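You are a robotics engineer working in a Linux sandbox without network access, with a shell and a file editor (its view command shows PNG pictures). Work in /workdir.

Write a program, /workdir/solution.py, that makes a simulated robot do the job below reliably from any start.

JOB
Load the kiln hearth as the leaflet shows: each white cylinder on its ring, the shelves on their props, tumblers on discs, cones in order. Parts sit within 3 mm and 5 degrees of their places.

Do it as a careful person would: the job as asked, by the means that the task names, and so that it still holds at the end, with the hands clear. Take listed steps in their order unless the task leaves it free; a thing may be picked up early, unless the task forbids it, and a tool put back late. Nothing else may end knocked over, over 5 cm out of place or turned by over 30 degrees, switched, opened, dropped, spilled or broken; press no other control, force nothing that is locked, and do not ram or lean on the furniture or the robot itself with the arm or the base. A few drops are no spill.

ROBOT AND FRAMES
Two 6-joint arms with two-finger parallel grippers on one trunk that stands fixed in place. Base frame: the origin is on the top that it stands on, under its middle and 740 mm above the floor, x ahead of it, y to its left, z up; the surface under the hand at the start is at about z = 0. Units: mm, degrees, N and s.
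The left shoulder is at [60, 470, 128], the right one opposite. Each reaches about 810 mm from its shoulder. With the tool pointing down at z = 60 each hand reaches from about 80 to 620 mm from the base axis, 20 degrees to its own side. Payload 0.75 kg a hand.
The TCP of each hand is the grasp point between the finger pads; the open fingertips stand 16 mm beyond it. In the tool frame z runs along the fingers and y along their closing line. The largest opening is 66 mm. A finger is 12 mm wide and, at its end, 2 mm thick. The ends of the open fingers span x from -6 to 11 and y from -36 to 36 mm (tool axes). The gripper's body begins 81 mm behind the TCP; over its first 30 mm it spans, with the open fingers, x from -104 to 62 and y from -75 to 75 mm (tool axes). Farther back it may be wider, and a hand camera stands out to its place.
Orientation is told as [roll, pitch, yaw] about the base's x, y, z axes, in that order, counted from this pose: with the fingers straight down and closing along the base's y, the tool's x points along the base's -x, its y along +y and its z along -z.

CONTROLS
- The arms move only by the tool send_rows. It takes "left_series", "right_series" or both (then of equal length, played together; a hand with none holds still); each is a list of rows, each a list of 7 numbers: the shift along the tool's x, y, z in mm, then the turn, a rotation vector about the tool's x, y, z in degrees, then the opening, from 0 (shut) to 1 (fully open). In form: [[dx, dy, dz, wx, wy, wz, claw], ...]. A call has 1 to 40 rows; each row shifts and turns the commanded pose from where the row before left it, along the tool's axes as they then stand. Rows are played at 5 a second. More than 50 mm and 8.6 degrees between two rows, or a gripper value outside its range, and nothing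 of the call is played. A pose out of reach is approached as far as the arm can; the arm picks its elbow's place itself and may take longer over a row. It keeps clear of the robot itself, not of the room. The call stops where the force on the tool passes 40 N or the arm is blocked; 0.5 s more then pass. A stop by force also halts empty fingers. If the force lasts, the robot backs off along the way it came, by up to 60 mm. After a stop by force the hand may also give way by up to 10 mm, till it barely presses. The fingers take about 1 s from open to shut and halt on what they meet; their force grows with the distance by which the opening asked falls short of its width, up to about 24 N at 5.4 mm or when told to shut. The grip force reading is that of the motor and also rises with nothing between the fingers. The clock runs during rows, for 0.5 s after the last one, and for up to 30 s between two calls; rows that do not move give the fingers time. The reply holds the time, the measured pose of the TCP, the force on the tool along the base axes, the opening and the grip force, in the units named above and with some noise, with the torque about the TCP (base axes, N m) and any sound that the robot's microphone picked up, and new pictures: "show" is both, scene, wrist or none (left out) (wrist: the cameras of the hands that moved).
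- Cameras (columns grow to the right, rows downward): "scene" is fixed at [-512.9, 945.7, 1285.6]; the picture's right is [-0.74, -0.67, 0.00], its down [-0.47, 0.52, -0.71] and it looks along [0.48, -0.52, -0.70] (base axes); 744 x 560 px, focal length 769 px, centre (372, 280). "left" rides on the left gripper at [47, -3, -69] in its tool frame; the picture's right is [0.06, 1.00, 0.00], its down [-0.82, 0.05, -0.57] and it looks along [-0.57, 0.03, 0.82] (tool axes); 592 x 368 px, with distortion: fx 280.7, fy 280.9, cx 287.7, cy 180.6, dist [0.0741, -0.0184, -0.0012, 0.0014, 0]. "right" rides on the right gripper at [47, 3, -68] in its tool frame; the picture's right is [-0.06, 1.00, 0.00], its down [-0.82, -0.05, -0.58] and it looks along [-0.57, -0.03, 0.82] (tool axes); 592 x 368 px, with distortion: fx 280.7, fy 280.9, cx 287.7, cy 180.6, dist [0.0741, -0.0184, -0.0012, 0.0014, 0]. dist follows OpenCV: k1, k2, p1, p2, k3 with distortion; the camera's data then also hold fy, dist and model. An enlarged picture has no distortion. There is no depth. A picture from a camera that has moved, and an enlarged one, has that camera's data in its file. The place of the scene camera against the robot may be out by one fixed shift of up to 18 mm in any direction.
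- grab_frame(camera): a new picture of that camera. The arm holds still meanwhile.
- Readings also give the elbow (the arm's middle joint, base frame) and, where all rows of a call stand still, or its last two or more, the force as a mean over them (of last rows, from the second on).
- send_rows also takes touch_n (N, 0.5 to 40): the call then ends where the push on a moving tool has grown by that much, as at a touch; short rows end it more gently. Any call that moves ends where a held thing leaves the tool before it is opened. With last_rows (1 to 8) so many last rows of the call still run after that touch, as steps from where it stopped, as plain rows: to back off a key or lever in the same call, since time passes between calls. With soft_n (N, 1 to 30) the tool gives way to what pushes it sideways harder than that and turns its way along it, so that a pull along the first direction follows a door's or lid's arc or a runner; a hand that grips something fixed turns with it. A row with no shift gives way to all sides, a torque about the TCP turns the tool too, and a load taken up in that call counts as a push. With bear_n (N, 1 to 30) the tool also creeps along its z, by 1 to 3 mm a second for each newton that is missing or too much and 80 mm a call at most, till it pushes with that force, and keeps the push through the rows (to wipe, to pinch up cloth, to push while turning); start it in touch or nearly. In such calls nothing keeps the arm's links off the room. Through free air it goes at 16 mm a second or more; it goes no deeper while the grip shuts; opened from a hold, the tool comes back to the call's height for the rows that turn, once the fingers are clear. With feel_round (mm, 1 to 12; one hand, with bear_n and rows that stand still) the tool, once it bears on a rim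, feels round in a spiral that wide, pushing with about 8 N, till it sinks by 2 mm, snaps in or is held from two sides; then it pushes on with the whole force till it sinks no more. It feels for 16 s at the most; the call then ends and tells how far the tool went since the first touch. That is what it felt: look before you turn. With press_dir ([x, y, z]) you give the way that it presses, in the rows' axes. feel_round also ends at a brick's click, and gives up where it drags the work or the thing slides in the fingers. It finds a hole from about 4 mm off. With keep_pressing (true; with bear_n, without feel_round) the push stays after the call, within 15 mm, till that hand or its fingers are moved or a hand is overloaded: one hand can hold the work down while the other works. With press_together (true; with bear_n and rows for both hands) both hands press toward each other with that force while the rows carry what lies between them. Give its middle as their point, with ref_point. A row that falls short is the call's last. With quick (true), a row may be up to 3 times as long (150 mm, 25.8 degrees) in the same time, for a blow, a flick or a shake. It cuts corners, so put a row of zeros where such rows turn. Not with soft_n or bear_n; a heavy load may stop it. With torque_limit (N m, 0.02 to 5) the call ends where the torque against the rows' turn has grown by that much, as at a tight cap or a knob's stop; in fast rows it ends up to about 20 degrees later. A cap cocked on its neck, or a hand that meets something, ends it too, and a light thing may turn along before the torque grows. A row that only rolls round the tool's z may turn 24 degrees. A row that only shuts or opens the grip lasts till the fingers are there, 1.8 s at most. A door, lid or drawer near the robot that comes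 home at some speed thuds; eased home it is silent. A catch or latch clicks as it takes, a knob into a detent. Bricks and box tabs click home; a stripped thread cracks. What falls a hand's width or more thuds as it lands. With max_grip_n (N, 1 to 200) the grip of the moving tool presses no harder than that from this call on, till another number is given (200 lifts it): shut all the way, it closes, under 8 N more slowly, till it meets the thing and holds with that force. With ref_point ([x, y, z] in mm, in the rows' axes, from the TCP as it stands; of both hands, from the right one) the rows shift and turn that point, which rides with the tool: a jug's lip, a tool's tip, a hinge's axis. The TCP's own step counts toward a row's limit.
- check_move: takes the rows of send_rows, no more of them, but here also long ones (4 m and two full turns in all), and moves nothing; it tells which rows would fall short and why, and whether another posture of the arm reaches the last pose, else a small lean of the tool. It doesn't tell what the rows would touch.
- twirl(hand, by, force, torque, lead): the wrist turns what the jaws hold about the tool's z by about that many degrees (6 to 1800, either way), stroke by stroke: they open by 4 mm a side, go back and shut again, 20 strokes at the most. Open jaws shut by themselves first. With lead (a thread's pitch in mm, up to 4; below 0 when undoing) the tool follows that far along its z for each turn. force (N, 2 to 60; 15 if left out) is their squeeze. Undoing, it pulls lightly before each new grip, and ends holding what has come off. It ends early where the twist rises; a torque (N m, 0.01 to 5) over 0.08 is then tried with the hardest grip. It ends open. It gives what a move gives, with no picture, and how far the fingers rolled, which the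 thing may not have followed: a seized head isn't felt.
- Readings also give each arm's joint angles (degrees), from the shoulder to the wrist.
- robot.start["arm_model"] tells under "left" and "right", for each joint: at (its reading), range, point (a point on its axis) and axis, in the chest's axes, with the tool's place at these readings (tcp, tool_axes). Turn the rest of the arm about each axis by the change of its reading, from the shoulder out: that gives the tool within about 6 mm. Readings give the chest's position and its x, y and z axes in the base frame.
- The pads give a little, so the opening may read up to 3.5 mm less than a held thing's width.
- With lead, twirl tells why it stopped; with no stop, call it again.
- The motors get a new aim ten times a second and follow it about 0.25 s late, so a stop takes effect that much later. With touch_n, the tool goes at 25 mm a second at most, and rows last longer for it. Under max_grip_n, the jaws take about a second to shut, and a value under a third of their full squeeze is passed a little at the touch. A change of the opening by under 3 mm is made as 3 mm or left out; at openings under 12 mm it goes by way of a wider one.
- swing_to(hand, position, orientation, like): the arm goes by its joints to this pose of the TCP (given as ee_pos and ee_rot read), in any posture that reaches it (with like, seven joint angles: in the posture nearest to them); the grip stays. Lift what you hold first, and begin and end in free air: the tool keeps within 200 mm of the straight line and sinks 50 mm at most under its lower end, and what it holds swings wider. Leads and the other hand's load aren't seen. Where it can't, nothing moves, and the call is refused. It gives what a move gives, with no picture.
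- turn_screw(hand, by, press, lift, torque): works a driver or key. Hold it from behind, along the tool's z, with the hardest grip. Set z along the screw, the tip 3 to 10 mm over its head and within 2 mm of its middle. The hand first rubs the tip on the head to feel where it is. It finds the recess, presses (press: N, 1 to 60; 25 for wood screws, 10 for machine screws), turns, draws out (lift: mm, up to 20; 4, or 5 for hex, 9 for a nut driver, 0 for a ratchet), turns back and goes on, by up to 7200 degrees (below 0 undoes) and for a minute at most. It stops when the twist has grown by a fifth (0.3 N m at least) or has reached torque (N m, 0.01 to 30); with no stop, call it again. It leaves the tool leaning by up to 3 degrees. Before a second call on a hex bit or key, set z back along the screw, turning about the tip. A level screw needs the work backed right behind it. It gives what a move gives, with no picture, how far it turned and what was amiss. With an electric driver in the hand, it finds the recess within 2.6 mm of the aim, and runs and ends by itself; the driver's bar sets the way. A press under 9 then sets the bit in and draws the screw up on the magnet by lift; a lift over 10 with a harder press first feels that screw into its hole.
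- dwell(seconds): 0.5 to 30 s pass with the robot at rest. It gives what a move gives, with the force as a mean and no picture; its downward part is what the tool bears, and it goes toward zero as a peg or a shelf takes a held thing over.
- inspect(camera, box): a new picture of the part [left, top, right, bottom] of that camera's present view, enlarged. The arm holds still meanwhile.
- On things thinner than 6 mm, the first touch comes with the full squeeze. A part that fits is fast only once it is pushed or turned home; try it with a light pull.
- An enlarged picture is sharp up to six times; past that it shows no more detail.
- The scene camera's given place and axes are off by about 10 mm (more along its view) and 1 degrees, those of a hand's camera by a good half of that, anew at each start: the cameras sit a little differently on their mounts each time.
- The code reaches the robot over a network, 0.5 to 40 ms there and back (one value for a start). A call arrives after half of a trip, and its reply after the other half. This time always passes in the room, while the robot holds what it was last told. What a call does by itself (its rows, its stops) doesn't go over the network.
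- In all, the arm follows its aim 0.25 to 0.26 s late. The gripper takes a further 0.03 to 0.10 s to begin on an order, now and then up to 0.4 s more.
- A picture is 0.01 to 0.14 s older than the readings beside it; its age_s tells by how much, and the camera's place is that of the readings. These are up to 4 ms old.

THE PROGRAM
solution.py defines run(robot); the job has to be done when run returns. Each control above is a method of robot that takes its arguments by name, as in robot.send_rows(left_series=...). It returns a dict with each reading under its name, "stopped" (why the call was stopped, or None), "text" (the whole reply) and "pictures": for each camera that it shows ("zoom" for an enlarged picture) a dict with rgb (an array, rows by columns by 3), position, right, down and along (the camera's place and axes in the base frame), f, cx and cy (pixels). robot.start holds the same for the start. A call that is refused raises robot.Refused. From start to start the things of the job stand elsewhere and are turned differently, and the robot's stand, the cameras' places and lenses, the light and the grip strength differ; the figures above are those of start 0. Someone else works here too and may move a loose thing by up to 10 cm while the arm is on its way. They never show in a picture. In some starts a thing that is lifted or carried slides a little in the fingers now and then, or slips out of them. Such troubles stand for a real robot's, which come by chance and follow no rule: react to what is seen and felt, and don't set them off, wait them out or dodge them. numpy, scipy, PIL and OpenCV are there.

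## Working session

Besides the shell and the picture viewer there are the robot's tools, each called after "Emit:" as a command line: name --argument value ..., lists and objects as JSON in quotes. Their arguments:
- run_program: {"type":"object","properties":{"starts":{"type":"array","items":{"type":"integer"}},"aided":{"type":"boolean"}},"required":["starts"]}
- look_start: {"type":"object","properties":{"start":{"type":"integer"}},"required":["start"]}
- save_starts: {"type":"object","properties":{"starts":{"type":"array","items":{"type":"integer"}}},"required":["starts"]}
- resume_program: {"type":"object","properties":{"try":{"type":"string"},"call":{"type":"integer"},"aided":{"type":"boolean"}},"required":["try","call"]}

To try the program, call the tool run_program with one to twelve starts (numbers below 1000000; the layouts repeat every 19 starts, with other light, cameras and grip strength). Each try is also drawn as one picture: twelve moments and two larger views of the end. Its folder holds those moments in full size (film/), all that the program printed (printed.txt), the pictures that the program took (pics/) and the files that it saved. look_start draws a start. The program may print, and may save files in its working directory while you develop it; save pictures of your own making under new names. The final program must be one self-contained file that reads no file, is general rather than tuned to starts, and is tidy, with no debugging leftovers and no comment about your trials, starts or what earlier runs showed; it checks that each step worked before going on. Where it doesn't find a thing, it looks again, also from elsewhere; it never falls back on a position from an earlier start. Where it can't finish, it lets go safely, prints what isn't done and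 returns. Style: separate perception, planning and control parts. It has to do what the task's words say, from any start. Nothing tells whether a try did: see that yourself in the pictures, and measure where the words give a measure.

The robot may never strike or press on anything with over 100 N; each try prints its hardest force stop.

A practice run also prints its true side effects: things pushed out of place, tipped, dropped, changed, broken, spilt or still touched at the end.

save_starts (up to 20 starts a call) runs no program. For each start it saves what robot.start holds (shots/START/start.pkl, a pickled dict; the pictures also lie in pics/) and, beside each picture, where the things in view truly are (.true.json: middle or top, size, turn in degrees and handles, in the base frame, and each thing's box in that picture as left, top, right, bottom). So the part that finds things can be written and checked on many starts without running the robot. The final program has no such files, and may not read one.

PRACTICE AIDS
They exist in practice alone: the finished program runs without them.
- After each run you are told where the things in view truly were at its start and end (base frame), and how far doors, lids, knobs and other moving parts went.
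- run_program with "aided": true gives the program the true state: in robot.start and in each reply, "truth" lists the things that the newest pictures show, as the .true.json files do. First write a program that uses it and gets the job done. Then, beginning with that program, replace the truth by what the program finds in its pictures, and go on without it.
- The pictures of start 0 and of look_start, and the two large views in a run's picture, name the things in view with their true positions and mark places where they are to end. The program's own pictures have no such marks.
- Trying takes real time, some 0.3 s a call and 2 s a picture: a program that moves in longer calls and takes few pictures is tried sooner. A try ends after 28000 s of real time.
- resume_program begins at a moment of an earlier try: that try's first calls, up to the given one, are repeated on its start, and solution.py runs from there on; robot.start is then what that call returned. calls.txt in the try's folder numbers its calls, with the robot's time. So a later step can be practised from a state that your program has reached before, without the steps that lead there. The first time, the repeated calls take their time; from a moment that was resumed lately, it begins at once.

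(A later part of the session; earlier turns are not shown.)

```bash
cd /workdir; cat src/a_geometry.py src/b1_robot.py src/b2_things.py
```

```text
"""Load the kiln hearth as the leaflet shows.

Sections: geometry, models of the things and of the robot, perception, planning, control, the job.
Lengths are in mm and angles in degrees. A pose is a 4 x 4 matrix; a twist is a shift followed by a
rotation vector, both along the base axes.
"""
import contextlib
import copy
import itertools
from collections import Counter
from dataclasses import dataclass
from functools import cached_property

import cv2
import numpy as np
from scipy.cluster.hierarchy import fcluster, linkage
from scipy.optimize import least_squares
from scipy.spatial import ConvexHull
from scipy.spatial.transform import Rotation

# ======================================================================================================
# Geometry
# ======================================================================================================

X, Y, Z = np.eye(3)
NEXT, PREVIOUS = np.array([[1, 2, 0], [2, 0, 1]])


def unit(v):
    v = np.asarray(v, float)
    return v / np.maximum(np.sqrt(dot(v, v)), 1e-12)[..., None]


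def cross(a, b):
    return a.take(NEXT, -1) * b.take(PREVIOUS, -1) - a.take(PREVIOUS, -1) * b.take(NEXT, -1)


def dot(a, b):
    return np.einsum("...i,...i->...", a, b)


def turn(rotation_vector):
    return cv2.Rodrigues(np.radians(np.asarray(rotation_vector, float)))[0]


def turn_vector(matrix):
    return Rotation.from_matrix(matrix).as_rotvec(degrees=True)


def angle_between(a, b):
    return np.degrees(np.arccos(np.clip(dot(unit(a), unit(b)), -1, 1)))


def make_pose(rotation=np.eye(3), position=(0, 0, 0)):
    pose = np.eye(4)
    pose[:3, :3], pose[:3, 3] = rotation, position
    return pose


def flat_pose(x, y, z, yaw=0.0):
    return make_pose(turn(Z * yaw), (x, y, z))


def yaw_of(pose):
    return np.degrees(np.arctan2(pose[1, 0] - pose[0, 1], pose[0, 0] + pose[1, 1]))


def inverse(pose):
    return make_pose(pose[:3, :3].T, -pose[:3, :3].T @ pose[:3, 3])


def transform(pose, points):
    return points @ pose[:3, :3].T + pose[:3, 3]


def transform_each(poses, points):
    return points @ np.swapaxes(poses[:, :3, :3], 1, 2) + poses[:, None, :3, 3]


def shifted(poses, shift):
    poses = poses.copy()
    poses[..., :3, 3] += shift
    return poses


def motion(twist, pivot):
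    """The rigid motion that turns about the pivot and shifts it by the twist."""
    rotation = turn(twist[3:])
    return make_pose(rotation, pivot + twist[:3] - rotation @ pivot)


def twist_between(start, end, pivot=None):
    """The twist about the pivot (the start's origin if none) that takes one pose to the other."""
    pivot = start[:3, 3] if pivot is None else pivot
    change = end @ inverse(start)
    return np.concatenate([transform(change, pivot) - pivot, turn_vector(change[:3, :3])])


def blend(start, end, share):
    return motion(twist_between(start, end) * share, start[:3, 3]) @ start


def straight_line(start, end, spacing=8.0):
    steps = int(np.linalg.norm(twist_between(start, end) * [1, 1, 1, 3, 3, 3]) / spacing) + 1
    return np.array([blend(start, end, share) for share in np.linspace(0, 1, steps + 1)])


def rectangle(size_x, size_y, x=0.0, y=0.0):
    return np.array([[1, -1], [1, 1], [-1, 1], [-1, -1]]) * [size_x / 2, size_y / 2] + [x, y]


def polygon(radius, corners, x=0.0, y=0.0):
    angles = np.arange(corners) * 2 * np.pi / corners
    return np.column_stack([np.cos(angles), np.sin(angles)]) * radius + [x, y]


def at_height(outline, z):
    return np.column_stack([outline, np.full(len(outline), float(z))])


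def along(start, end, spacing):
    count = max(2, int(round(np.linalg.norm(end - start) / spacing)))
    return start + np.outer((np.arange(count) + 0.5) / count, end - start)


class Solid:
    """A convex solid, as its corners and its faces' planes."""

    def __init__(self, corners):
        hull = ConvexHull(corners)
        self.corners = np.asarray(corners, float)[hull.vertices]
        self.planes = np.unique(hull.equations.round(5) + 0.0, axis=0)
        self.triangles = np.asarray(corners, float)[hull.simplices]
        self.centre = (self.corners.min(0) + self.corners.max(0)) / 2
        self.radius = np.linalg.norm(self.corners - self.centre, axis=1).max()

    def distance(self, points):
        return (points @ self.planes[:, :3].T + self.planes[:, 3]).max(-1)

    def blocks(self, points, eye, margin):
        """Which points the solid, grown by the margin, hides from the eye."""
        rays = eye - points
        near = np.linalg.norm(cross(unit(rays), self.centre - points), axis=1) < self.radius + 2 * abs(margin)
        hidden = np.zeros(len(points), bool)
        if near.any():
            outside = points[near] @ self.planes[:, :3].T + self.planes[:, 3] - margin
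            rate = rays[near] @ self.planes[:, :3].T
            crossing = -outside / np.where(np.abs(rate) < 1e-9, 1e-9, rate)
            enter = np.where(rate <= -1e-9, crossing, 0).max(1)
            leave = np.where(rate > -1e-9, crossing, 1).min(1)
            hidden[near] = np.maximum(enter, 0) < np.minimum(leave, 1)
        return hidden

    @cached_property
    def surface(self):
        """Points spread over the surface, closer together on small solids."""
        points, spacing = [], max(3.5, self.radius / 6)
        for a, b, c in self.triangles:
            steps = int(np.ceil(max(map(np.linalg.norm, (b - a, c - a, c - b))) / spacing * 2))
            i, j = np.triu_indices(steps + 1)
            points.append(a + np.outer(i / steps, b - a) + np.outer(1 - j / steps, c - a))
        points = np.vstack(points)
        _, first = np.unique(np.floor(points / spacing), axis=0, return_index=True)
        return np.vstack([self.corners, points[first]])


def block(low, high):
    return Solid(np.array(list(itertools.product(*zip(low, high))), float))


class Shape:
    """A thing's model: convex solids, and samples of the edges that a camera can see on it.

    A sample has a core point, a tangent, the normals of the two faces that meet there, the width by which the
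    edge is chamfered or rounded, a weight, a mark and, where it is known, the direction towards its brighter side.
    """

    LEFT, RIGHT, INSIDE, ROUND = 1, -1, 2, 3

    def __init__(self, spacing=2.5):
        self.spacing = spacing
        self.solids = []
        self.samples = np.zeros((0, 18))

    def add_edge(self, core, tangent, face_a, face_b, radius=0.0, weight=1.0, bright=(0, 0, 0), mark=0):
        columns = [np.broadcast_to(v, core.shape) for v in (core, tangent, face_a, face_b, bright)]
        columns += [np.full((len(core), 1), float(v)) for v in (radius, weight, mark)]
        self.samples = np.vstack([self.samples, np.hstack(columns)])
        return self

    def add_prism(self, bottom, top, chamfers=0.0, weights=(0.5, 1.0, 1.0), mark=0):
        """A solid between two outlines; the chamfers and weights are those of its bottom, side and top edges."""
        self.solids.append(Solid(np.vstack([bottom, top])))
        axis = unit(cross(top[1] - top[0], top[2] - top[1]))
        walls = unit(cross(np.roll(bottom, -1, 0) - bottom, top - bottom))
        for i, wall in enumerate(walls):
            j = (i + 1) % len(walls)
            edges = ((bottom[i], bottom[j], -axis), (bottom[j], top[j], walls[j]), (top[i], top[j], axis))
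            for (start, end, face), radius, weight in zip(edges, np.broadcast_to(chamfers, 3), weights):
                if weight:
                    inward = (wall + face) / (1 + wall @ face)
                    core = along(start, end, self.spacing) - radius * inward
                    self.add_edge(core, unit(end - start), wall, face, radius, weight, mark=mark)
        return self

    def add_box(self, outline, low, high, *edges):
        return self.add_prism(at_height(outline, low), at_height(outline, high), *edges)

    def circle(self, radius, x, y, z):
        outward = at_height(polygon(1, int(2 * np.pi * radius / self.spacing)), 0)
        return outward * radius + [x, y, z], cross(Z, outward), outward

    def add_ring(self, radius, width, x, y, z):
        """A dark ring drawn on a level face."""
        for side in (1, -1):
            core, tangent, outward = self.circle(radius + side * width / 2, x, y, z)
            self.add_edge(core, tangent, Z, Z, bright=side * outward)
        return self

    def add_recess(self, outline, z, weight):
        """The mouth of a recess in a level face."""
        corners = at_height(outline, z)
        for start, end in zip(corners, np.roll(corners, -1, 0)):
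            tangent = unit(end - start)
            self.add_edge(along(start, end, self.spacing), tangent, Z, Z, 0, weight, cross(tangent, Z))
        return self

    @cached_property
    def corners(self):
        return np.vstack([solid.corners for solid in self.solids])

    @cached_property
    def bounds(self):
        """The centre and radius of a ball that holds the shape."""
        centre = (self.corners.min(0) + self.corners.max(0)) / 2
        return centre, np.linalg.norm(self.corners - centre, axis=1).max()

    def thinned(self, count):
        """The same shape with at most so many edge samples."""
        thin = copy.copy(self)
        thin.samples = self.samples[np.unique(np.linspace(0, len(self.samples) - 1, count).astype(int))]
        return thin

    def edges_seen_from(self, eye):
        """The samples as seen from one or many eyes in the shape's frame; those that face away have no weight.

        A chamfer that shows has two edges, which lie by its split on either side of its point.
        """
        core, tangent, face_a, face_b, bright = (self.samples[:, i:i + 3] for i in range(0, 15, 3))
        radius, weight, is_round = self.samples[:, 15:16], self.samples[:, 16], self.samples[:, 17] == self.ROUND
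        sight, middle = unit(eye[..., None, :] - core), unit(face_a + face_b)
        a, b = dot(face_a, sight), dot(face_b, sight)
        crease = (a > 0) & (b > 0)
        split = radius * (face_a - face_b) / 2 * ((dot(middle, sight) > 0) & ~is_round)[..., None]
        bulge = np.where((a > b)[..., None], radius * face_a - split, radius * face_b + split)
        if is_round.any():
            across = unit(cross(np.broadcast_to(tangent, sight.shape), sight))
            outward = across * np.sign(dot(across, middle))[..., None]
            bulge = np.where(is_round[:, None], radius * unit(crease[..., None] * middle + 0.5 * outward), bulge)
        showing = np.where(crease, np.where(is_round, np.minimum(0.5 / (radius[:, 0] + 1e-6), 1), 1.0), np.clip(np.maximum(a, b) / 0.06, 0, 1))
        return core + bulge, tangent, bright, split, weight * showing


class Cylinder(Shape):
    """An upright cylinder about the origin with chamfers; or, if its wall and floor are given, a rounded cup."""

    def __init__(self, radius, height, foot, lip, wall=0.0, floor=0.0):
        super().__init__()
        self.radius, self.bore, self.top = radius, radius - wall, height / 2
        self.solids = [Solid(np.vstack([at_height(polygon(radius, 20), z) for z in (-self.top, self.top)]))]
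        rim = self.ROUND if wall else 0
        core, tangent, outward = self.circle(radius - foot, 0, 0, foot - self.top)
        self.add_edge(core, tangent, outward, -Z, foot, 0.7, mark=rim)
        core, tangent, outward = self.circle(radius - lip, 0, 0, self.top - lip)
        self.add_edge(core, tangent, outward, Z, lip, mark=rim)
        for mark in (self.LEFT, self.RIGHT):
            self.add_edge(along(Z * (foot - self.top), Z * (self.top - lip), self.spacing), Z, Z, Z, mark=mark)
        if wall:
            core, tangent, outward = self.circle(self.bore + lip, 0, 0, self.top - lip)
            self.add_edge(core, tangent, -outward, Z, lip, mark=rim)
            core, tangent, outward = self.circle(self.bore, 0, 0, floor - self.top)
            self.add_edge(core, tangent, -outward, Z, weight=0.7, mark=self.INSIDE)

    def edges_seen_from(self, eye):
        points, *directions, weight = super().edges_seen_from(eye)
        core, mark, eye = self.samples[:, :3], self.samples[:, 17], eye[..., None, :]
        radial = unit(eye * [1, 1, 0])
        cosine = np.minimum(self.radius / np.maximum(dot(radial, eye), 1e-6), 1)[..., None]
        sides = core + self.radius * (cosine * radial + mark[:, None] * np.sqrt(1 - cosine ** 2) * cross(Z, radial))
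        at_mouth = core + (eye - core) * ((self.top - core[:, 2]) / np.maximum(eye[..., 2] - core[:, 2], 1))[..., None]
        through_mouth = np.linalg.norm(at_mouth[..., :2], axis=-1) < self.bore - 0.7
        weight = np.where(mark == self.INSIDE, weight * through_mouth, weight)
        is_side = np.abs(mark) == 1
        slant = np.clip(5 * (dot(radial, eye) - self.radius) / np.linalg.norm(eye, axis=-1), 0, 1)
        return np.where(is_side[:, None], sides, points), *directions, np.where(is_side, slant, weight)


@dataclass(eq=False)
class Body:
    """A shape at a pose."""
    shape: Shape
    pose: np.ndarray

    @property
    def position(self):
        return self.pose[:3, 3]

    @property
    def corners(self):
        return transform(self.pose, self.shape.corners)

    def hides(self, points, eye, margin):
        centre, radius = self.shape.bounds
        centre, middle = transform(self.pose, centre), points.mean(0) if len(points) else eye
        nearest = eye + (middle - eye) * np.clip((centre - eye) @ (middle - eye) / (dot(middle - eye, middle - eye) + 1), 0, 1)
        if np.linalg.norm(centre - nearest) > radius + np.abs(points - middle).max(initial=0) * 1.8 + 2 * abs(margin):
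            return np.zeros(len(points), bool)
        local = inverse(self.pose)
        points, eye = transform(local, points), transform(local, eye)
        return np.any([solid.blocks(points, eye, margin) for solid in self.shape.solids], axis=0)

    def distance(self, points):
        points = transform(inverse(self.pose), points)
        return np.min([solid.distance(points) for solid in self.shape.solids], axis=0)


# ======================================================================================================
# Models: the robot
# ======================================================================================================

SIDES = {"left": 1, "right": -1}
WIDEST = 66.0          # the gripper's largest opening
FINGERTIP = 16.0       # how far the fingertips stand beyond the TCP
PADS = 9.0 * Z         # where the pads usually touch a part, in the tool's frame
WRIST = 200.0          # from the wrist's centre to the TCP
UPPER_ARM, FOREARM, ELBOW_CRANK = np.hypot(60, 300), 300.0, np.degrees(np.arctan2(60, 300))
JOINT_STEPS = np.array([[0, 0, 0], [0, 0, 0], [60, 0, 300], [200, 0, 0], [100, 0, 0], [105, 0, 0]], float)
JOINT_AXES = (2, 1, 1, 0, 1, 0)
FLANGE = make_pose(turn(Y * 90), X * 95)
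USABLE_JOINTS = np.array([[-110, -85, 26, -115, 14, -165], [75.5, 64, 165, 115, 118, 165]], float)
CAMERA_PLACE = np.array([47.0, -2.8, -68.5])   # the left hand's camera in its tool's frame, as drawn
PARKS = np.array([[waist, lean, bend, 0, 105, 0] for lean, bend in ((-45, 115), (-25, 95)) for waist in (0, 20, -20, 40)], float)
< truncated lines 343-360 >
...e, 1, -side])


def link_frames(side, joints):
    """The poses of the six links and of the tool, for one or many rows of joint angles."""
    angles = joints * joint_signs(side) - [0, 0, 90, 0, 0, 0]
    frames = [make_pose(position=shoulder(side))]
    for index, (axis, step) in enumerate(zip(JOINT_AXES, JOINT_STEPS)):
        link = axis_turns(axis, angles[..., index])
        link[..., :3, 3] = step
        frames.append(frames[-1] @ link)
    return np.stack([*frames[1:], frames[-1] @ FLANGE], axis=-3)


def solve_joints(side, tools):
    """The joint angles, elbow up and wrist bent down, for one or many tool poses; NaN where out of reach."""
    x, y, z = np.moveaxis(tools[..., :3, 3] - WRIST * tools[..., :3, 2] - shoulder(side), -1, 0)
    cosine = (x * x + y * y + z * z - UPPER_ARM ** 2 - FOREARM ** 2) / (2 * UPPER_ARM * FOREARM)
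    bend = np.arccos(np.where(np.abs(cosine) < 1, cosine, np.nan))
    lean = np.arctan2(np.hypot(x, y), z) - np.arctan2(FOREARM * np.sin(bend), UPPER_ARM + FOREARM * cosine)
    waist, lean, bend = np.degrees([np.arctan2(y, x), lean, bend])
    forearm = axis_turns(2, waist) @ axis_turns(1, lean + bend - 90)
    wrist = np.swapaxes(forearm[..., :3, :3], -1, -2) @ tools[..., :3, :3] @ FLANGE[:3, :3].T
    twist, pitch, roll = np.degrees([np.arctan2(wrist[..., 1, 0], -wrist[..., 2, 0]),
                                     np.arccos(np.clip(wrist[..., 0, 0], -1, 1)),
                                     np.arctan2(wrist[..., 0, 1], wrist[..., 0, 2])])
    return np.stack([waist, lean - ELBOW_CRANK, bend + ELBOW_CRANK, twist, pitch, roll], -1) * joint_signs(side)


def joint_room(joints):
    """The least angle that any joint has left within its usable range; negative outside of it."""
    room = np.minimum(joints - USABLE_JOINTS[0], USABLE_JOINTS[1] - joints).min(-1)
    return np.nan_to_num(room, nan=-90.0)


class ArmModel:
    """Where an arm's tool and camera truly are, given the angles that its motors read.

    The errors are: six joint offsets, six joint sags, the base's twist and the camera mount's twist.
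    """

    SPREAD = np.array([3] * 6 + [0.01, 0.5, 0.5, 0.5, 0.5, 0.01] + [4, 4, 3, 0.5, 0.5, 0.5] + [5] * 3 + [0.7] * 3)

    def __init__(self, side, mount, errors=np.zeros(24)):
        self.side, self.given_mount, self.errors = side, mount, errors
        self.base = motion(errors[12:18], shoulder(side) * [1, 1, 0])
        self.mount = mount @ motion(errors[18:], np.zeros(3))

    def moved(self, shift):
        """The same model with a correction in the base frame."""
        model = copy.copy(self)
        model.base = shift @ self.base
        return model

    def offsets(self, joints):
        frames = link_frames(self.side, joints)
        axes = np.stack([frames[..., i, :3, axis] for i, axis in enumerate(JOINT_AXES)], -2)
        weight = frames[..., 6:, :3, 3] - 110 * frames[..., 6:, :3, 2]
        levers = cross(weight - frames[..., :6, :3, 3], -Z)
        return self.errors[:6] + self.errors[6:12] * dot(axes, levers) * joint_signs(self.side) / 400

    def frames(self, joints):
        return self.base @ link_frames(self.side, joints + self.offsets(joints))

    def tool(self, joints):
        return self.frames(joints)[..., 6, :, :]

    def camera(self, joints):
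        return self.tool(joints) @ self.mount

    def rough_joints(self, tools):
        return solve_joints(self.side, inverse(self.base) @ tools) - self.errors[:6]

    def joints(self, tools):
        true = solve_joints(self.side, inverse(self.base) @ tools)
        return true - self.offsets(true - self.offsets(true))


def solids_shape(*solids):
    shape = Shape()
    shape.solids = list(solids)
    return shape


def finger_section(z, x_from, x_to, inner, outer):
    return [[x, y, z] for x in (x_from, x_to) for y in (inner, outer)]


FINGER = solids_shape(
    Solid(finger_section(16, -3, 6, 0, 2.5) + finger_section(-8, -14, 17, 1, 13)),
    Solid(finger_section(-8, -14, 17, 1, 13) + finger_section(-50, -34, 38, 3, 31)),
    block((-36, -8, -81), (40, 31, -50)))
OTHER_FINGER = solids_shape(*(Solid(solid.corners * [1, -1, 1]) for solid in FINGER.solids))
PALM = solids_shape(block((-42, -76, -112), (42, 76, -80)), block((38, -16, -92), (66, 16, -60)),
                    block((-106, -26, -158), (-40, 26, -100)), block((-45, -32, -170), (30, 32, -110)))
LINKS = {1: solids_shape(block((-24, -36, 110), (24, 36, 325)), block((0, -48, 272), (88, 48, 328))),
         2: solids_shape(block((-25, -48, -24), (70, 48, 24)), block((70, -24, -20), (205, 24, 20))),
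         3: solids_shape(block((-5, -40, -26), (125, 40, 26))),
         4: solids_shape(block((-20, -36, -30), (75, 36, 62)))}
PEDESTAL = solids_shape(Solid(np.vstack([at_height(polygon(112, 16), z) for z in (0, 22)])),
                        Solid(np.vstack([at_height(polygon(78, 16), z) for z in (0, 82)])),
                        Solid(np.vstack([at_height(polygon(60, 12), z) for z in (0, 170)])),
                        block((-200, -55, 0), (0, 55, 72)))
MAST = solids_shape(Solid(np.vstack([at_height(polygon(48, 16), z) for z in (0, 40)])),
                    Solid(np.vstack([at_height(polygon(38, 12), z) for z in (0, 110)])),
                    Solid(np.vstack([at_height(polygon(26, 8), 80), at_height(polygon(26, 8, -160), 520)])),
                    block((-190, -70, 500), (-40, 70, 780)))
STAND = [Body(PEDESTAL, make_pose(position=shoulder(side) * [1, 1, 0])) for side in SIDES.values()]
STAND.append(Body(MAST, np.eye(4)))


def finger_bodies(tool, opening):
    return [Body(FINGER, tool @ make_pose(position=Y * opening / 2)),
            Body(OTHER_FINGER, tool @ make_pose(position=-Y * opening / 2))]


def arm_bodies(frames, opening):
    """An arm's links, palm and fingers."""
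    links = [Body(shape, frames[..., index, :, :]) for index, shape in LINKS.items()]
    return [*links, Body(PALM, frames[..., 6, :, :]), *finger_bodies(frames[..., 6, :, :], opening)]


# ======================================================================================================
# Models: the things of the job, and the leaflet's plan
# ======================================================================================================

HEARTH_TOP, POCKET_DEPTH = 46.0, 5.0
RINGS = {"wide": (31, 43, 0), "narrow": (21, -43, 40), "medium": (26, -43, -34)}
POCKETS = [(x, y) for x in (43, -43) for y in (94, -94)]
BOARD_TOP, SLAT_TOP = 9.0, 17.0
SOCKETS, SOCKET_DEPTH = (34, 0, -34), 8.0
CONE_RADII = (10.4, 3.95)
TOLERANCE = np.array([3.0, 5.0])   # mm and degrees


def hearth_shape():
    """The hearth; its x points to the rear, its origin lies on the table under the plate's middle."""
    shape = Shape(3.0).add_box(rectangle(176, 250), 26, HEARTH_TOP, 0, (0, 1, 1))
    for radius, x, y in RINGS.values():
        shape.add_ring(radius, 1.8, x, y, HEARTH_TOP)
    for x, y in POCKETS:
        shape.add_recess(rectangle(58.5, 30.4, x, y), HEARTH_TOP, 0.5)
    shape.solids += [block((-90, -127, 0), (90, 127, 26)), block((-120, -50, 5), (-90, 50, 22))]
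    return shape


def plaque_shape():
    shape = Shape(2.0).add_box(rectangle(30, 100), -7, 7)
    for y in SOCKETS:
        shape.add_recess(polygon(12.45, 3, 0, y), 7, 1.0)
    return shape


def tile_shape():
    shape = Shape(2.0).add_box(rectangle(34, 36), -35, -31, 0.7, (0.3, 0.3, 1), Shape.ROUND)
    shape.add_box(rectangle(6.5, 36), -31, -14.5, 0.7, (0, 0.3, 0), Shape.ROUND)
    return shape.add_box(rectangle(7, 36), -14.5, 15, 0.7, (0.7, 1, 1), Shape.ROUND)


def shelf_shape():
    shape = Shape(4.0).add_box(rectangle(58, 226), -5, 5, (1, 0, 1))
    shape.samples[np.abs(shape.samples[:, 3]) > 0.5, 16] *= 3   # the short edges alone fix it lengthwise
    return shape


def cone_shape():
    base, top = (at_height(polygon(radius, 3), z) for radius, z in zip(CONE_RADII, (-30, 30)))
    return Shape(2.0).add_prism(base, top, 0, (0.7, 1, 1))


def board_shape(with_rack):
    shape = Shape(5.0).add_box(rectangle(290, 260), 0, BOARD_TOP, 0, (0.3, 0, 1))
    if with_rack:
        shape.add_box(rectangle(34, 124, -116, -60), BOARD_TOP, 17, 0, (0.3, 0, 1))
    else:
        for y in (80, -80):
            shape.add_box(rectangle(160, 12, 58, y), BOARD_TOP, SLAT_TOP, 0, (0, 0, 0.3))
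    return shape


def leaflet_shape():
    """The leaflet on its stand; the origin is the middle of its lower edge."""
    side = np.array([[0, 0, 0], [188, 0, 0], [166, 0, 252]], float)
    shape = solids_shape(Solid(np.vstack([side + Y * 210, side - Y * 210])))
    corners = [side[0] + Y * 210, side[0] - Y * 210, side[2] - Y * 210, side[2] + Y * 210]
    face = unit(cross(corners[1] - corners[0], corners[2] - corners[1]))
    for start, end in zip(corners, corners[1:] + corners[:1]):
        tangent = unit(end - start)
        shape.add_edge(along(start, end, 6.0), tangent, face, face, bright=cross(face, tangent))
    return shape


HEARTH = hearth_shape()
BOARDS = {1: board_shape(False), -1: board_shape(True)}
LEAFLET = leaflet_shape()
TABLETOP = Shape(8.0).add_box(rectangle(800, 1400), -30, 0, 0, (0, 0, 1))
WALLS = solids_shape(block((400, -900, 0), (600, 900, 1200)), block((-600, -900, 0), (600, -700, 1200)))
GROUND = Body(solids_shape(block((-2000, -2000, -100), (2000, 2000, 0))), np.eye(4))


@dataclass(eq=False)
class Kind:
    """A kind of part, in the frame in which it is loaded: z up, x to the hearth's rear."""
    name: str
    shape: Shape
    tint: tuple            # log(red / green) and log(blue / green), less those of the grey table
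    turns: int             # it looks the same after 1 / turns of a turn about its z; 0 for a round part
    rests: tuple = (-Z,)   # the directions that can point down when it lies at rest, the usual one first
    flips: bool = False    # it looks the same upside down
    mottle: float = 0.0    # how far its tint varies from spot to spot

    @cached_property
    def symmetries(self):
        count = self.turns or 24
        spins = [make_pose(turn(Z * 360 * i / count)) for i in range(count)]
        return np.array(spins + [spin @ make_pose(turn(X * 180)) for spin in spins if self.flips])

    @cached_property
    def mass_centre(self):
        grid = np.array(list(itertools.product(*np.linspace(self.shape.corners.min(0), self.shape.corners.max(0), 24).T)))
        return Z * grid[Body(self.shape, np.eye(4)).distance(grid) < 0.01, 2].mean()

    def resting(self, down, x, y, level, yaw):
        """The pose in which it lies on a level with the given direction down."""
        axis = cross(down, -Z) if abs(down[2]) < 0.999 else X
        rotation = turn(Z * yaw) @ turn(unit(axis) * angle_between(down, -Z))
        return make_pose(rotation, (x, y, level + (self.shape.corners @ down).max()))

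    def yaws(self, down, step):
        """The yaws at which it looks different, when it lies with the given direction down."""
        same = sum(angle_between(symmetry[:3, :3] @ down, down) < 1 for symmetry in self.symmetries)
        return np.linspace(0, 360 / same, 1 if same > 6 else int(np.ceil(360 / same / step)), endpoint=False)


def leaning(towards, angle):
    """The direction that points down in a part that leans by the angle."""
    return np.sin(np.radians(angle)) * towards - np.cos(np.radians(angle)) * Z


def cup(name, diameter, height, tint):
    return Kind(name, Cylinder(diameter / 2, height, 2.0, 1.8, 3.4, 7.0), tint, 0, (-Z, X, leaning(X, 15), Z))


def cone(name, tint):
    return Kind(name, cone_shape(), tint, 3, (-Z, unit([-60, 0, 3.22]), leaning(-X, 25), leaning(-X, 55)))


WHITE = (0.04, -0.02)
WIDE = cup("wide cylinder", 56, 48, WHITE)
MEDIUM = cup("medium cylinder", 46, 54, WHITE)
NARROW = cup("narrow cylinder", 36, 60, WHITE)
GREEN = cup("green tumbler", 42, 52, (-0.21, -0.15))
BLUE = cup("blue tumbler", 42, 52, (-0.24, 0.34))
PROP = Kind("prop", Shape().add_box(rectangle(54, 26), -37.5, 37.5, (1, 0, 1)), (0.21, -0.31), 2,
            (-Z, Y, leaning(Y, 22), leaning(X, 16), X), True)
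SHELF = Kind("shelf", shelf_shape(), (0.04, -0.15), 2, (-Z, Z), True, 0.08)
DISC = Kind("disc", Cylinder(25.96, 8, 1.0, 1.0), (0.52, -0.31), 0, (-Z, Z, leaning(X, 15), leaning(X, 40)), True)
PLAQUE = Kind("plaque", plaque_shape(), (0.01, 0.02), 1, (-Z, X, -X, leaning(X, 18), leaning(-X, 18), Z))
TILE = Kind("tile", tile_shape(), (0.47, -0.18), 2, (-Z, unit([46, 0, 13.5]), leaning(Y, 15), leaning(X, 15), Y))
YELLOW = cone("yellow cone", (0.12, -0.76))
PINK = cone("pink cone", (0.43, 0.11))
PURPLE = cone("purple cone", (0.22, 0.47))
KINDS = [WIDE, MEDIUM, NARROW, GREEN, BLUE, PROP, SHELF, DISC, PLAQUE, TILE, YELLOW, PINK, PURPLE]
COUNTS = {kind: {PROP: 4, SHELF: 2, DISC: 2}.get(kind, 1) for kind in KINDS}


@dataclass(eq=False)
class Part(Body):
    """A body of a kind."""
    kind: Kind = None


def part(kind, pose):
    return Part(kind.shape, pose, kind)


@dataclass(eq=False)
class Slot:
    """A place in the leaflet: its pose in the hearth's frame, and the places that it rests on."""
    name: str
    kind: Kind
    pose: np.ndarray
    bases: tuple = ()
    depth: float = 0.0   # of the recess that it goes into

    @property
    def level(self):
        return transform(self.pose, self.kind.shape.corners)[:, 2].min()


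def leaflet_plan():
    """The places in the order of the leaflet's steps."""
    def slot(name, kind, x, y, level, bases=(), depth=0.0):
        return Slot(name, kind, kind.resting(-Z, x, y, level - depth, 0), tuple(bases), depth)

    def top(base):
        return transform(base.pose, base.kind.shape.corners)[:, 2].max()

    rows, sides = {"rear": 43, "front": -43}, {"left": 1, "right": -1}
    cups = [slot(kind.name, kind, *RINGS[ring][1:], HEARTH_TOP)
            for ring, kind in (("narrow", NARROW), ("wide", WIDE), ("medium", MEDIUM))]
    props = {(row, side): slot(f"{row} {side} prop", PROP, x, 94 * sides[side], HEARTH_TOP, (), POCKET_DEPTH)
             for side in ("right", "left") for row, x in rows.items()}
    rear, front = (slot(f"{row} shelf", SHELF, x, 0, top(props[row, "left"]), [props[row, side] for side in sides])
                   for row, x in rows.items())
    discs = [slot(f"{side} disc", DISC, 43, 55 * sign, top(rear), [rear]) for side, sign in sides.items()]
    tumblers = [slot(kind.name, kind, *disc.pose[:2, 3], top(disc), [disc]) for kind, disc in zip((GREEN, BLUE), discs)]
    plaque = slot("plaque", PLAQUE, -43, 40, top(front), [front])
    tile = slot("tile", TILE, -43, -65, top(front), [front])
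    cones = [slot(kind.name, kind, -43, 40 + y, top(plaque), [plaque], SOCKET_DEPTH)
             for kind, y in zip((YELLOW, PINK, PURPLE), SOCKETS)]
    return [*cups, *props.values(), rear, front, *discs, *tumblers, plaque, tile, *cones]


PLAN = leaflet_plan()
LEVELS = {kind: np.array([0, BOARD_TOP, SLAT_TOP, *(slot.level for slot in PLAN if slot.kind in (kind, WIDE, DISC))])
          for kind in KINDS}
```

```bash
cd /workdir; sed -n 1,40p src/b1_robot.py | tail -28; cat src/c_vision.py src/d1_calibration.py
```

```text
JOINT_STEPS = np.array([[0, 0, 0], [0, 0, 0], [60, 0, 300], [200, 0, 0], [100, 0, 0], [105, 0, 0]], float)
JOINT_AXES = (2, 1, 1, 0, 1, 0)
FLANGE = make_pose(turn(Y * 90), X * 95)
USABLE_JOINTS = np.array([[-110, -85, 26, -115, 14, -165], [75.5, 64, 165, 115, 118, 165]], float)
CAMERA_PLACE = np.array([47.0, -2.8, -68.5])   # the left hand's camera in its tool's frame, as drawn
PARKS = np.array([[waist, lean, bend, 0, 105, 0] for lean, bend in ((-45, 115), (-25, 95)) for waist in (0, 20, -20, 40)], float)


def shoulder(side):
    return np.array([60.0, 470.0 * side, 128.0])


def axis_turns(axis, angles):
    """Poses that turn about a coordinate axis."""
    i, j = (axis + 1) % 3, (axis + 2) % 3
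    poses = np.tile(np.eye(4), (*np.shape(angles), 1, 1))
    poses[..., i, i] = poses[..., j, j] = np.cos(np.radians(angles))
    poses[..., j, i] = np.sin(np.radians(angles))
    poses[..., i, j] = -poses[..., j, i]
    return poses


def joint_signs(side):
    return np.array([-side, 1, 1, -side, 1, -side])


def link_frames(side, joints):
    """The poses of the six links and of the tool, for one or many rows of joint angles."""


# ======================================================================================================
# Perception: pictures and the fitting of models to their edges
# ======================================================================================================

FAINT_EDGE = 0.022     # change of colour per pixel, as a share of the brightness, at which an edge begins to count
TENSOR_UNIT = np.float32(2e-6)
EDGE_ERROR = 0.9       # pixels; generous, since the errors of neighbouring samples are alike


def camera_pose(picture):
    left, _, right = np.linalg.svd(np.column_stack([picture["right"], picture["down"], picture["along"]]))
    return make_pose(left @ right, picture["position"])


def sample(image, pixels):
    """The image's values at rows of pixels."""
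    return cv2.remap(image, pixels.astype(np.float32), None, cv2.INTER_LINEAR, borderMode=cv2.BORDER_CONSTANT)


class View:
    """An undistorted picture with its camera's pose and the robot's own bodies that may block it."""

    def __init__(self, picture, pose, blockers=(), neutral=(0.0, 0.0)):
        self.rgb = np.asarray(picture["rgb"], np.uint8)
        self.focal = float(picture["f"])
        self.centre = np.array([picture["cx"], picture["cy"]]) - 0.5
        self.size = np.array(self.rgb.shape[1::-1])
        self.pose = pose
        self.blockers = list(blockers)
        self.neutral = np.array(neutral)
        colour = cv2.GaussianBlur(self.rgb.astype(np.float32), (0, 0), 0.8)
        self.grey = cv2.cvtColor(colour, cv2.COLOR_RGB2GRAY).astype(np.uint8)
        level = 8 * (cv2.blur(self.grey.astype(np.float32), (7, 7)) + 40)[..., None]
        dx, dy = (cv2.Sobel(colour, cv2.CV_32F, *order) / level for order in ((1, 0), (0, 1)))
        tensor = cv2.GaussianBlur(np.dstack([dot(dx, dx), dot(dx, dy), dot(dy, dy)]), (0, 0), 0.8)
        largest = np.maximum(np.maximum(tensor[..., :1], tensor[..., 2:]) / TENSOR_UNIT / 32000, 1)
        self.tensor = np.round(tensor / TENSOR_UNIT / largest).astype(np.int16)
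        self.blanked = np.zeros_like(self.grey)
        self.charts = {}

    @property
    def eye(self):
        return self.pose[:3, 3]

    def move(self, pose):
        """Correct a hand camera's pose; the fingers go along."""
        shift, self.pose = pose @ inverse(self.pose), pose
        self.blockers = [Body(body.shape, shift @ body.pose) for body in self.blockers]

    @cached_property
    def clear(self):
        """A coarse map of the picture: 1 where the robot does not block it."""
        columns, rows = (np.linspace(0, size, size // 6, endpoint=False) + 3 for size in self.size)
        pixels = np.stack(np.meshgrid(columns, rows), -1)
        ground = self.on_level(pixels.reshape(-1, 2), 0.0)
        blocked = np.any([body.hides(ground, self.eye, 1.5) for body in self.blockers] + [ground[:, 0] > 1e4], axis=0)
        return (~blocked).reshape(pixels.shape[:2]).astype(np.float32)

    def project(self, points):
        """Pixels and depths of points."""
        local = (points - self.eye) @ self.pose[:3, :3]
        return self.focal * local[..., :2] / np.maximum(local[..., 2:], 1.0) + self.centre, local[..., 2]

    def rays(self, pixels):
        flat = (np.asarray(pixels, float) - self.centre) / self.focal
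        return np.concatenate([flat, np.ones_like(flat[..., :1])], -1) @ self.pose[:3, :3].T

    def on_level(self, pixels, z):
        rays = self.rays(pixels)
        return self.eye + rays * ((z - self.eye[2]) / np.minimum(rays[..., 2:], -1e-3))

    def contains(self, points, border=3):
        pixels, depth = self.project(points)
        return (depth > 20) & np.all((pixels > border) & (pixels < self.size - 1 - border), axis=-1)

    def open_to(self, points, others):
        """Like sees, but quick and rough for many points near the table."""
        seen = self.contains(points)
        cells = (self.project(points[seen])[0] / self.size * self.clear.shape[::-1]).astype(int)
        seen[seen] = self.clear[cells[:, 1], cells[:, 0]] > 0
        for body in others:
            seen[seen] = ~body.hides(points[seen], self.eye, 0.0)
        return seen

    def sees(self, points, others=(), margin=1.0):
        seen = self.contains(points)
        for body in [*self.blockers, *others]:
            if seen.any():
                seen[seen] = ~body.hides(points[seen] + 2.5 * margin * unit(self.eye - points[seen]), self.eye, margin)
        return seen

    def tints(self, points):
        """The colours at points in the picture, whatever their brightness and the camera's cast; NaN in glare."""
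        columns, rows = np.round(self.project(points)[0]).astype(int).T
        rgb = sum(self.rgb[rows + i, columns + j].astype(np.float32) for i in (-1, 1) for j in (-1, 1))
        logs = np.log(rgb / 4 + 8)
        return np.where(rgb[:, 1:2] > 4 * 232, np.nan, logs[:, [0, 2]] - logs[:, [1]] - self.neutral)

    def edge_normals(self, points, tangents):
        """Pixels of edge points, the edges' normals in the picture, and the pixels moved per mm of shift."""
        pixels, depth = self.project(points)
        step = unit(self.project(points + 0.1 * tangents)[0] - pixels)
        normals = step[..., ::-1] * [1, -1]
        inward = -dot(normals, pixels - self.centre)[..., None] / self.focal
        gain = np.concatenate([normals, inward], -1) * (self.focal / np.maximum(depth, 1.0))[..., None]
        return pixels, normals, gain @ self.pose[:3, :3].T

    def edge_strength(self, pixels, normals):
        """How strongly the colour changes along the normals (and not across them) at rows of pixels."""
        nx, ny = normals[:, :1], normals[:, 1:]
        xx, xy, yy = np.moveaxis(sample(self.tensor, pixels) * TENSOR_UNIT, -1, 0)
        across = nx * nx * xx + 2 * nx * ny * xy + ny * ny * yy
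        return np.sqrt(np.maximum(4 * across - 3 * (xx + yy), 0))


@dataclass
class Edges:
    """Edge samples in the base frame."""
    points: np.ndarray
    tangents: np.ndarray
    bright: np.ndarray
    splits: np.ndarray
    weights: np.ndarray


def visible_edges(view, bodies, others=(), shift=np.eye(4)):
    """The edge samples of the bodies, moved by the shift, that the view shows."""
    moved = [Body(body.shape, shift @ body.pose) for body in bodies]
    found = []
    for body in moved:
        eye = transform(inverse(body.pose), view.eye)
        points, *directions, weights = body.shape.edges_seen_from(eye)
        keep = (weights > 0) & view.contains(transform(body.pose, points))
        if len(body.shape.solids) > 1 and keep.any():
            lifted = points[keep] + 0.5 * unit(eye - points[keep])
            keep[keep] = ~np.any([solid.blocks(lifted, eye, -0.8) for solid in body.shape.solids], axis=0)
        if keep.any():
            keep[keep] = view.sees(transform(body.pose, points[keep]), [*others, *(b for b in moved if b is not body)])
        found.append([transform(body.pose, points[keep]), *(d[keep] @ body.pose[:3, :3].T for d in directions),
                      weights[keep]])
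    return Edges(*(np.concatenate(column) for column in zip(*found)))


def blank_edges(view, bodies, others):
    """Blank the edges of known bodies in a view, lest they be taken for those of a part in front of them."""
    for body in bodies:
        edges = visible_edges(view, [body], [other for other in [*bodies, *others] if other is not body])
        if len(edges.points):
            ends = edges.points[:, None] + edges.tangents[:, None] * [[-0.55], [0.55]] * body.shape.spacing
            pixels, depth = view.project(ends)
            width = int(max(4.0, (0.8 + edges.splits.any()) * view.focal / depth.mean()))
            cv2.polylines(view.blanked, list(np.round(8 * pixels).astype(np.int32)), False, 1, width, shift=3)


def match_edges(view, edges, shift, reach):
    """For each sample: the pixels to the likeliest picture edge within the reach (mm), how sure it is, and its weight."""
    points, rotation = transform(shift, edges.points), shift[:3, :3]
    pixels, normals, gain = view.edge_normals(points, edges.tangents @ rotation.T)
    spread = np.clip(0.5 * reach * np.linalg.norm(gain, axis=1), 1.0, 30.0)[:, None]
    span = int(2 * spread.max()) + 2
    offsets = np.arange(-span, span + 1.0)
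    rows = pixels[:, None] + offsets[:, None] * normals[:, None]
    splits = dot(gain, edges.splits @ rotation.T)[:, None]
    if splits.any():
        pair = sum(view.edge_strength(rows + side * (splits * normals)[:, None], normals) for side in (1, -1))
        strength = pair / (1 + np.exp(-0.5 * splits ** 2))
    else:
        strength = view.edge_strength(rows, normals)
    brighter = np.sign(dot(gain, edges.bright @ rotation.T))[:, None]
    before, middle, after = strength[:, :-2], strength[:, 1:-1], strength[:, 2:]
    peaks = (middle > before) & (middle >= after) & (np.abs(offsets[1:-1]) < 2 * spread + 1)
    grey = sample(view.grey, rows).astype(float)
    free = sample(view.blanked, rows) == 0
    peaks &= (brighter * (grey[:, 2:] - grey[:, :-2]) >= 0) & free[:, 1:-1]
    rating = peaks * middle ** 0.7 * np.exp(-0.5 * (offsets[1:-1] / spread) ** 2)
    best = np.arange(len(points)), rating.argmax(1)
    curve = np.minimum(before[best] - 2 * middle[best] + after[best], -1e-9)
    distance = offsets[1:-1][best[1]] + np.clip(0.5 * (before[best] - after[best]) / curve, -0.5, 0.5)
    sure = peaks[best] * middle[best] ** 2 / (middle[best] ** 2 + FAINT_EDGE ** 2)
    return points, gain, distance, sure, spread[:, 0], edges.weights * free[:, span]


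@dataclass
class Fit:
    """The motion that brings models onto the pictures, and how well the pictures bear it out."""
    shift: np.ndarray
    pivot: np.ndarray
    information: np.ndarray
    evidence: float   # the weight of the edge samples that were found in the pictures
    expected: float   # the weight of those that should show

    @property
    def support(self):
        return self.evidence / max(self.expected, 1e-6)

    @property
    def merit(self):
        """The evidence for the models, less that against them."""
        return self.evidence - 0.35 * self.expected


def register(views, bodies, pivot, spread, reach, others=(), start=np.eye(4), play=0.2):
    """Find the rigid motion of the bodies that best lays their edges on those in the views.

    The spread says how far the motion may be expected to go: six standard deviations or their covariance.
    The play says by how many mm the views and the models may disagree.
    """
    spread = np.asarray(spread, float)
    prior = np.diag(spread ** -2.0) if spread.ndim == 1 else np.linalg.inv(spread)
    twist = twist_between(np.eye(4), start, pivot)
    reaches = [reach * 0.6 ** i for i in range(12) if reach * 0.6 ** i > 3 * play] + [3 * play, 2.5 * play]
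    for stage, reach in enumerate(reaches):
        shift = motion(twist, pivot)
        if stage in (0, len(reaches) // 2):
            seen = [(view, visible_edges(view, bodies, others, shift)) for view in views]
            seen, seen_at = [(view, edges) for view, edges in seen if len(edges.points)], inverse(shift)
        if not seen:
            return Fit(start, pivot, np.zeros((6, 6)), 0.0, 0.0)
        matches = [match_edges(view, edges, shift @ seen_at, reach) for view, edges in seen]
        points, gain, distance, sure, width, weights = (np.concatenate(column) for column in zip(*matches))
        jacobian = np.hstack([gain, np.radians(cross(points - pivot - twist[:3], gain))])
        noise = np.maximum(EDGE_ERROR, play * np.linalg.norm(gain, axis=1))
        step = np.zeros(6)
        for narrowing in (1.5, 0.8, 0.6, 0.5):
            miss = (distance - jacobian @ step) / np.maximum(narrowing * width, 0.7)
            trust = weights * sure / (1 + miss ** 2) ** 2 / noise ** 2
            information = jacobian.T @ (jacobian * trust[:, None])
            step = np.linalg.solve(information + prior, jacobian.T @ (trust * distance) - prior @ twist)
        twist = np.concatenate([twist[:3] + step[:3], turn_vector(turn(step[3:]) @ turn(twist[3:]))])
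    agree = weights * sure * np.exp(-0.5 * ((distance - jacobian @ step) / (1.2 * noise)) ** 2)
    return Fit(motion(twist, pivot), pivot, information, agree.sum(), weights.sum())


DIRECTIONS = 12


def edge_chart(view, cell):
    """Per edge direction and cell of pixels: how far the picture speaks for (+) or against (-) an edge there."""
    if "powers" not in view.charts:
        angles = np.arange(DIRECTIONS) * np.pi / DIRECTIONS
        mixes = np.column_stack([8 * np.cos(angles) ** 2 - 7, 8 * np.sin(2 * angles), 8 * np.sin(angles) ** 2 - 7])
        view.charts["powers"] = [cv2.transform(view.tensor, mix[None]) for mix in mixes]
    if cell not in view.charts:
        layers = []
        for power in view.charts["powers"]:
            power = cv2.dilate(power, np.ones((cell, cell), np.uint8), anchor=(0, 0))[::cell, ::cell]
            power = np.maximum(power, 0) * TENSOR_UNIT
            layer = power / (power + FAINT_EDGE ** 2)
            layer = np.maximum(layer, 0.6 * cv2.dilate(layer, np.ones((3, 3), np.uint8)))
            layers.append(layer - 0.6 * cv2.blur(layer, (11, 11)) - 0.2)
        chart = np.array(layers)
        chart *= 100 * cv2.resize(view.clear, chart.shape[:0:-1], interpolation=cv2.INTER_AREA)
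        view.charts[cell] = np.pad(np.round(chart).astype(np.int8), ((0, 0), (1, 1), (1, 1)))
    return view.charts[cell]


def rate_poses(view, shape, poses, offsets, step):
    """The evidence in one view for the shape at each pose (rows) moved by each offset (columns)."""
    rotations, positions = poses[:, :3, :3], poses[:, :3, 3]
    depth = view.project(positions.mean(0))[1]
    if depth < 40:
        return np.zeros((len(poses), len(offsets)))
    cell = int(np.clip(round(step * view.focal / depth), 2, 24))
    chart = edge_chart(view, cell)
    eyes = np.einsum("kji,kj->ki", rotations, view.eye - positions)
    points, tangents, _, _, weights = shape.edges_seen_from(eyes)
    strongest = np.argsort(-weights, axis=1, kind="stable")[:, :int((weights > 0).sum(1).max())]
    weights = np.take_along_axis(weights, strongest, 1).astype(np.float32)
    points = np.take_along_axis(points, strongest[..., None], 1) @ rotations.transpose(0, 2, 1) + positions[:, None]
    normals = view.edge_normals(points, tangents[strongest] @ rotations.transpose(0, 2, 1))[1]
    layer = np.round(np.arctan2(normals[..., 1], normals[..., 0]) / np.pi * DIRECTIONS).astype(np.int32) % DIRECTIONS
    local = ((points - view.eye) @ view.pose[:3, :3]).astype(np.float32)
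    moves = (offsets @ view.pose[:3, :3]).astype(np.float32)
    origin = ((view.centre + 0.5) / cell + 1).astype(np.float32)
    _, height, width = chart.shape
    ratings = np.empty((len(poses), len(offsets)))
    batch = max(1, 100000 // (len(offsets) * local.shape[1]))
    for first in range(0, len(poses), batch):
        rows = slice(first, first + batch)
        x, y, z = (local[rows, None, :, i] + moves[:, i, None] for i in range(3))
        scale = np.float32(view.focal / cell) / np.maximum(z, 10)
        column = np.clip(x * scale + origin[0], 0, width - 1).astype(np.int32)
        row = np.clip(y * scale + origin[1], 0, height - 1).astype(np.int32)
        found = chart.ravel()[(layer[rows, None] * height + row) * width + column]
        ratings[rows] = (found.astype(np.float32) @ weights[rows, :, None])[..., 0] / 100
    return ratings


# ======================================================================================================
# Perception: the cameras, and their calibration on the hearth
# ======================================================================================================

class Camera:
    """Takes enlarged pictures, which are free of distortion, around given points."""

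    def __init__(self, robot, name):
        self.robot, self.name = robot, name
        picture = robot.start["pictures"][name]
        self.size = np.array(picture["rgb"].shape[1::-1], float)
        self.focal, self.centre = picture["f"], np.array([picture["cx"], picture["cy"]])
        self.radial = picture.get("dist", (0, 0))[:2]
        self.neutral = np.zeros(2)

    def box_around(self, points, padding):
        local = transform(inverse(self.pose), points)
        flat = np.clip(local[:, :2] / np.maximum(local[:, 2:], 1), -1.2, 1.2)
        square = dot(flat, flat)[:, None]
        pixels = self.centre + self.focal * flat * (1 + self.radial[0] * square + self.radial[1] * square ** 2)
        pixels = np.clip(pixels, 0, self.size)
        share = np.clip(((np.ptp(pixels, axis=0) * padding + 10) / self.size).max(), 1 / 6, 1)
        corner = np.clip((pixels.min(0) + pixels.max(0) - share * self.size) / 2, 0, (1 - share) * self.size)
        return np.concatenate([corner, corner + share * self.size])

    def picture(self, box):
        return self.robot.inspect(camera=self.name, box=[int(round(v)) for v in box])["pictures"]["zoom"]

    def view(self, points, padding=1.1):
        return self.view_of_box(self.box_around(points, padding))

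    def tiles(self, split):
        """The whole picture as split x split enlarged views."""
        size = self.size / split
        return [self.view_of_box([*size * (i, j), *size * (i + 1, j + 1)]) for i in range(split) for j in range(split)]


class SceneCamera(Camera):
    def __init__(self, robot, arms):
        super().__init__(robot, "scene")
        self.arms = arms
        self.given = self.pose = camera_pose(robot.start["pictures"]["scene"])

    def view_of_box(self, box):
        picture = self.picture(box)
        blockers = STAND + [body for arm in self.arms for body in arm.bodies()]
        return View(picture, self.pose @ inverse(self.given) @ camera_pose(picture), blockers, self.neutral)


class WristCamera(Camera):
    def __init__(self, robot, arm):
        super().__init__(robot, arm.hand)
        self.arm = arm

    @property
    def pose(self):
        return self.arm.model.camera(self.arm.joints)

    def view_of_box(self, box):
        arm, picture = self.arm, self.picture(box)
        arm.note_camera(picture)
        fingers = [Body(solids_shape(*body.shape.solids[:2]), body.pose) for body in arm.bodies()[-2:]]
        return View(picture, self.pose, fingers + STAND, self.neutral)


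def level_grid(centre, half_x, half_y, step):
    xs, ys = ((np.arange(-int(half / step), int(half / step) + 1) + round(middle / step)) * step
              for middle, half in zip(centre, (half_x, half_y)))
    return np.stack(np.meshgrid(xs, ys, [0.0]), -1).reshape(-1, 3)


def best_ratings(ratings, offsets, count, apart):
    """Row and column of the best ratings whose offsets lie apart from each other."""
    rows, best = ratings.argmax(0), ratings.max(0)
    chosen = []
    while len(chosen) < count and best.max() > 0:
        column = best.argmax()
        chosen.append((rows[column], column))
        best = np.where(np.linalg.norm(offsets - offsets[column], axis=1) < apart, -1, best)
    return chosen


def find_hearth(view, others=()):
    """Look all over the middle of the table; returns the hearth's pose as the view has it, and its support."""
    centre, step = np.array([340.0, 0, 0]), 8.0
    poses = np.array([flat_pose(*centre, yaw) for yaw in np.arange(-40, 41, 4)])
    offsets = level_grid((0, 0), 220, 300, step)
    ratings = rate_poses(view, HEARTH.thinned(260), poses, offsets, step)
    found = [(np.eye(4), 0.0)]
    for row, column in best_ratings(ratings, offsets, 6, 14):
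        pose = shifted(poses[row], offsets[column])
        fit = register([view], [Body(HEARTH, pose)], pose[:3, 3], (20, 20, 15, 2, 2, 4), 9, others)
        found.append((fit.shift @ pose, fit.support * min(1.0, fit.evidence / 200)))
    return max(found, key=lambda entry: entry[1])


@dataclass
class Sighting:
    """Where a camera was in the hearth's frame, and the whitening of that measure's error about the hearth."""
    camera: np.ndarray
    whitening: np.ndarray
    joints: np.ndarray = None


def sight_hearth(view, hearth, others=()):
    """Measure the camera against the hearth; the view's own pose may be off by several degrees."""
    sweep = itertools.product(np.arange(-8, 8.1), np.arange(-8, 8.1), (-6, -3, 0, 3, 6))
    shifts = np.array([motion(np.concatenate([[0, 0, 0], view.pose[:3, :3] @ v]), view.eye) for v in sweep])
    step = np.linalg.norm(view.eye - hearth.position) * np.radians(0.9)
    ratings = rate_poses(view, hearth.shape.thinned(300), shifts @ hearth.pose, np.zeros((1, 3)), step)[:, 0]

    def best_from(starts, reach):
        return max((register([view], [hearth], hearth.position, (40, 40, 40, 5, 5, 5), reach, others, start)
                    for start in starts), key=lambda f: f.evidence)

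    fit = best_from(shifts[np.argsort(-ratings)[:4]], 1.6 * step)
    if fit.evidence > 100:   # a slightly wrong tilt can fit nearly as well as the right one
        covariance = np.linalg.inv(fit.information)
        tilts = [sign * covariance[axis] / covariance[axis, axis] ** 0.5 for axis in (3, 4) for sign in (12, -12)]
        fit = best_from([fit.shift, *(motion(tilt, hearth.position) @ fit.shift for tilt in tilts)], 0.1 * step)
    if fit.support < 0.55 or fit.evidence < 200:
        return None
    covariance = np.linalg.inv(fit.information) + np.diag([0.15] * 3 + [0.05] * 3) ** 2
    return Sighting(inverse(fit.shift @ hearth.pose) @ view.pose, np.linalg.cholesky(np.linalg.inv(covariance)).T)


def calibrate(models, sightings, hearth_pose):
    """The arm models and the hearth's level pose that explain each arm's sightings best."""
    level = np.array([*hearth_pose[:2, 3], yaw_of(hearth_pose)])
    spread = np.concatenate([ArmModel.SPREAD] * len(models) + [[60, 60, 6]])

    def unpack(values):
        errors = np.split(values[:-3] * spread[:-3], len(models))
        x, y, yaw = level + values[-3:] * spread[-3:]
        return [ArmModel(m.side, m.given_mount, e) for m, e in zip(models, errors)], flat_pose(x, y, 0, yaw)

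    def misses(values):
        trial_models, hearth = unpack(values)
        rows = []
        for model, seen in zip(trial_models, sightings):
            cameras = model.camera(np.reshape([s.joints for s in seen], (-1, 6)))
            rows += [s.whitening @ twist_between(camera, hearth @ s.camera, hearth[:3, 3])
                     for camera, s in zip(cameras, seen)]
        return np.array(rows)

    values = np.concatenate([m.errors for m in models] + [np.zeros(3)]) / spread
    trust = np.ones((sum(map(len, sightings)), 1))
    for power in (0.5, 0.5, 0.5, 1, 1):
        now = misses(values)
        jacobian = np.array([((misses(values + 1e-3 * axis) - now) * 1e3 * trust).ravel()
                             for axis in np.eye(len(values))]).T
        step = np.linalg.solve(jacobian.T @ jacobian + np.eye(len(values)),
                               -jacobian.T @ (now * trust).ravel() - values)
        values = values + step
        trust = (1 + (misses(values) ** 2).mean(1, keepdims=True) / 4) ** -power
    return unpack(values)


def place_scene_camera(camera, sighting, hearth):
    """The scene camera's pose, from its sighting of the hearth and from where it is said to be."""
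    seen = hearth.pose @ sighting.camera

    def misses(twist):
        pose = motion(twist, camera.given[:3, 3]) @ camera.given
        return np.concatenate([sighting.whitening @ twist_between(pose, seen, hearth.position),
                               twist / [15, 15, 15, 1.2, 1.2, 1.2]])

    return motion(least_squares(misses, np.zeros(6), diff_step=1e-4).x, camera.given[:3, 3]) @ camera.given
```

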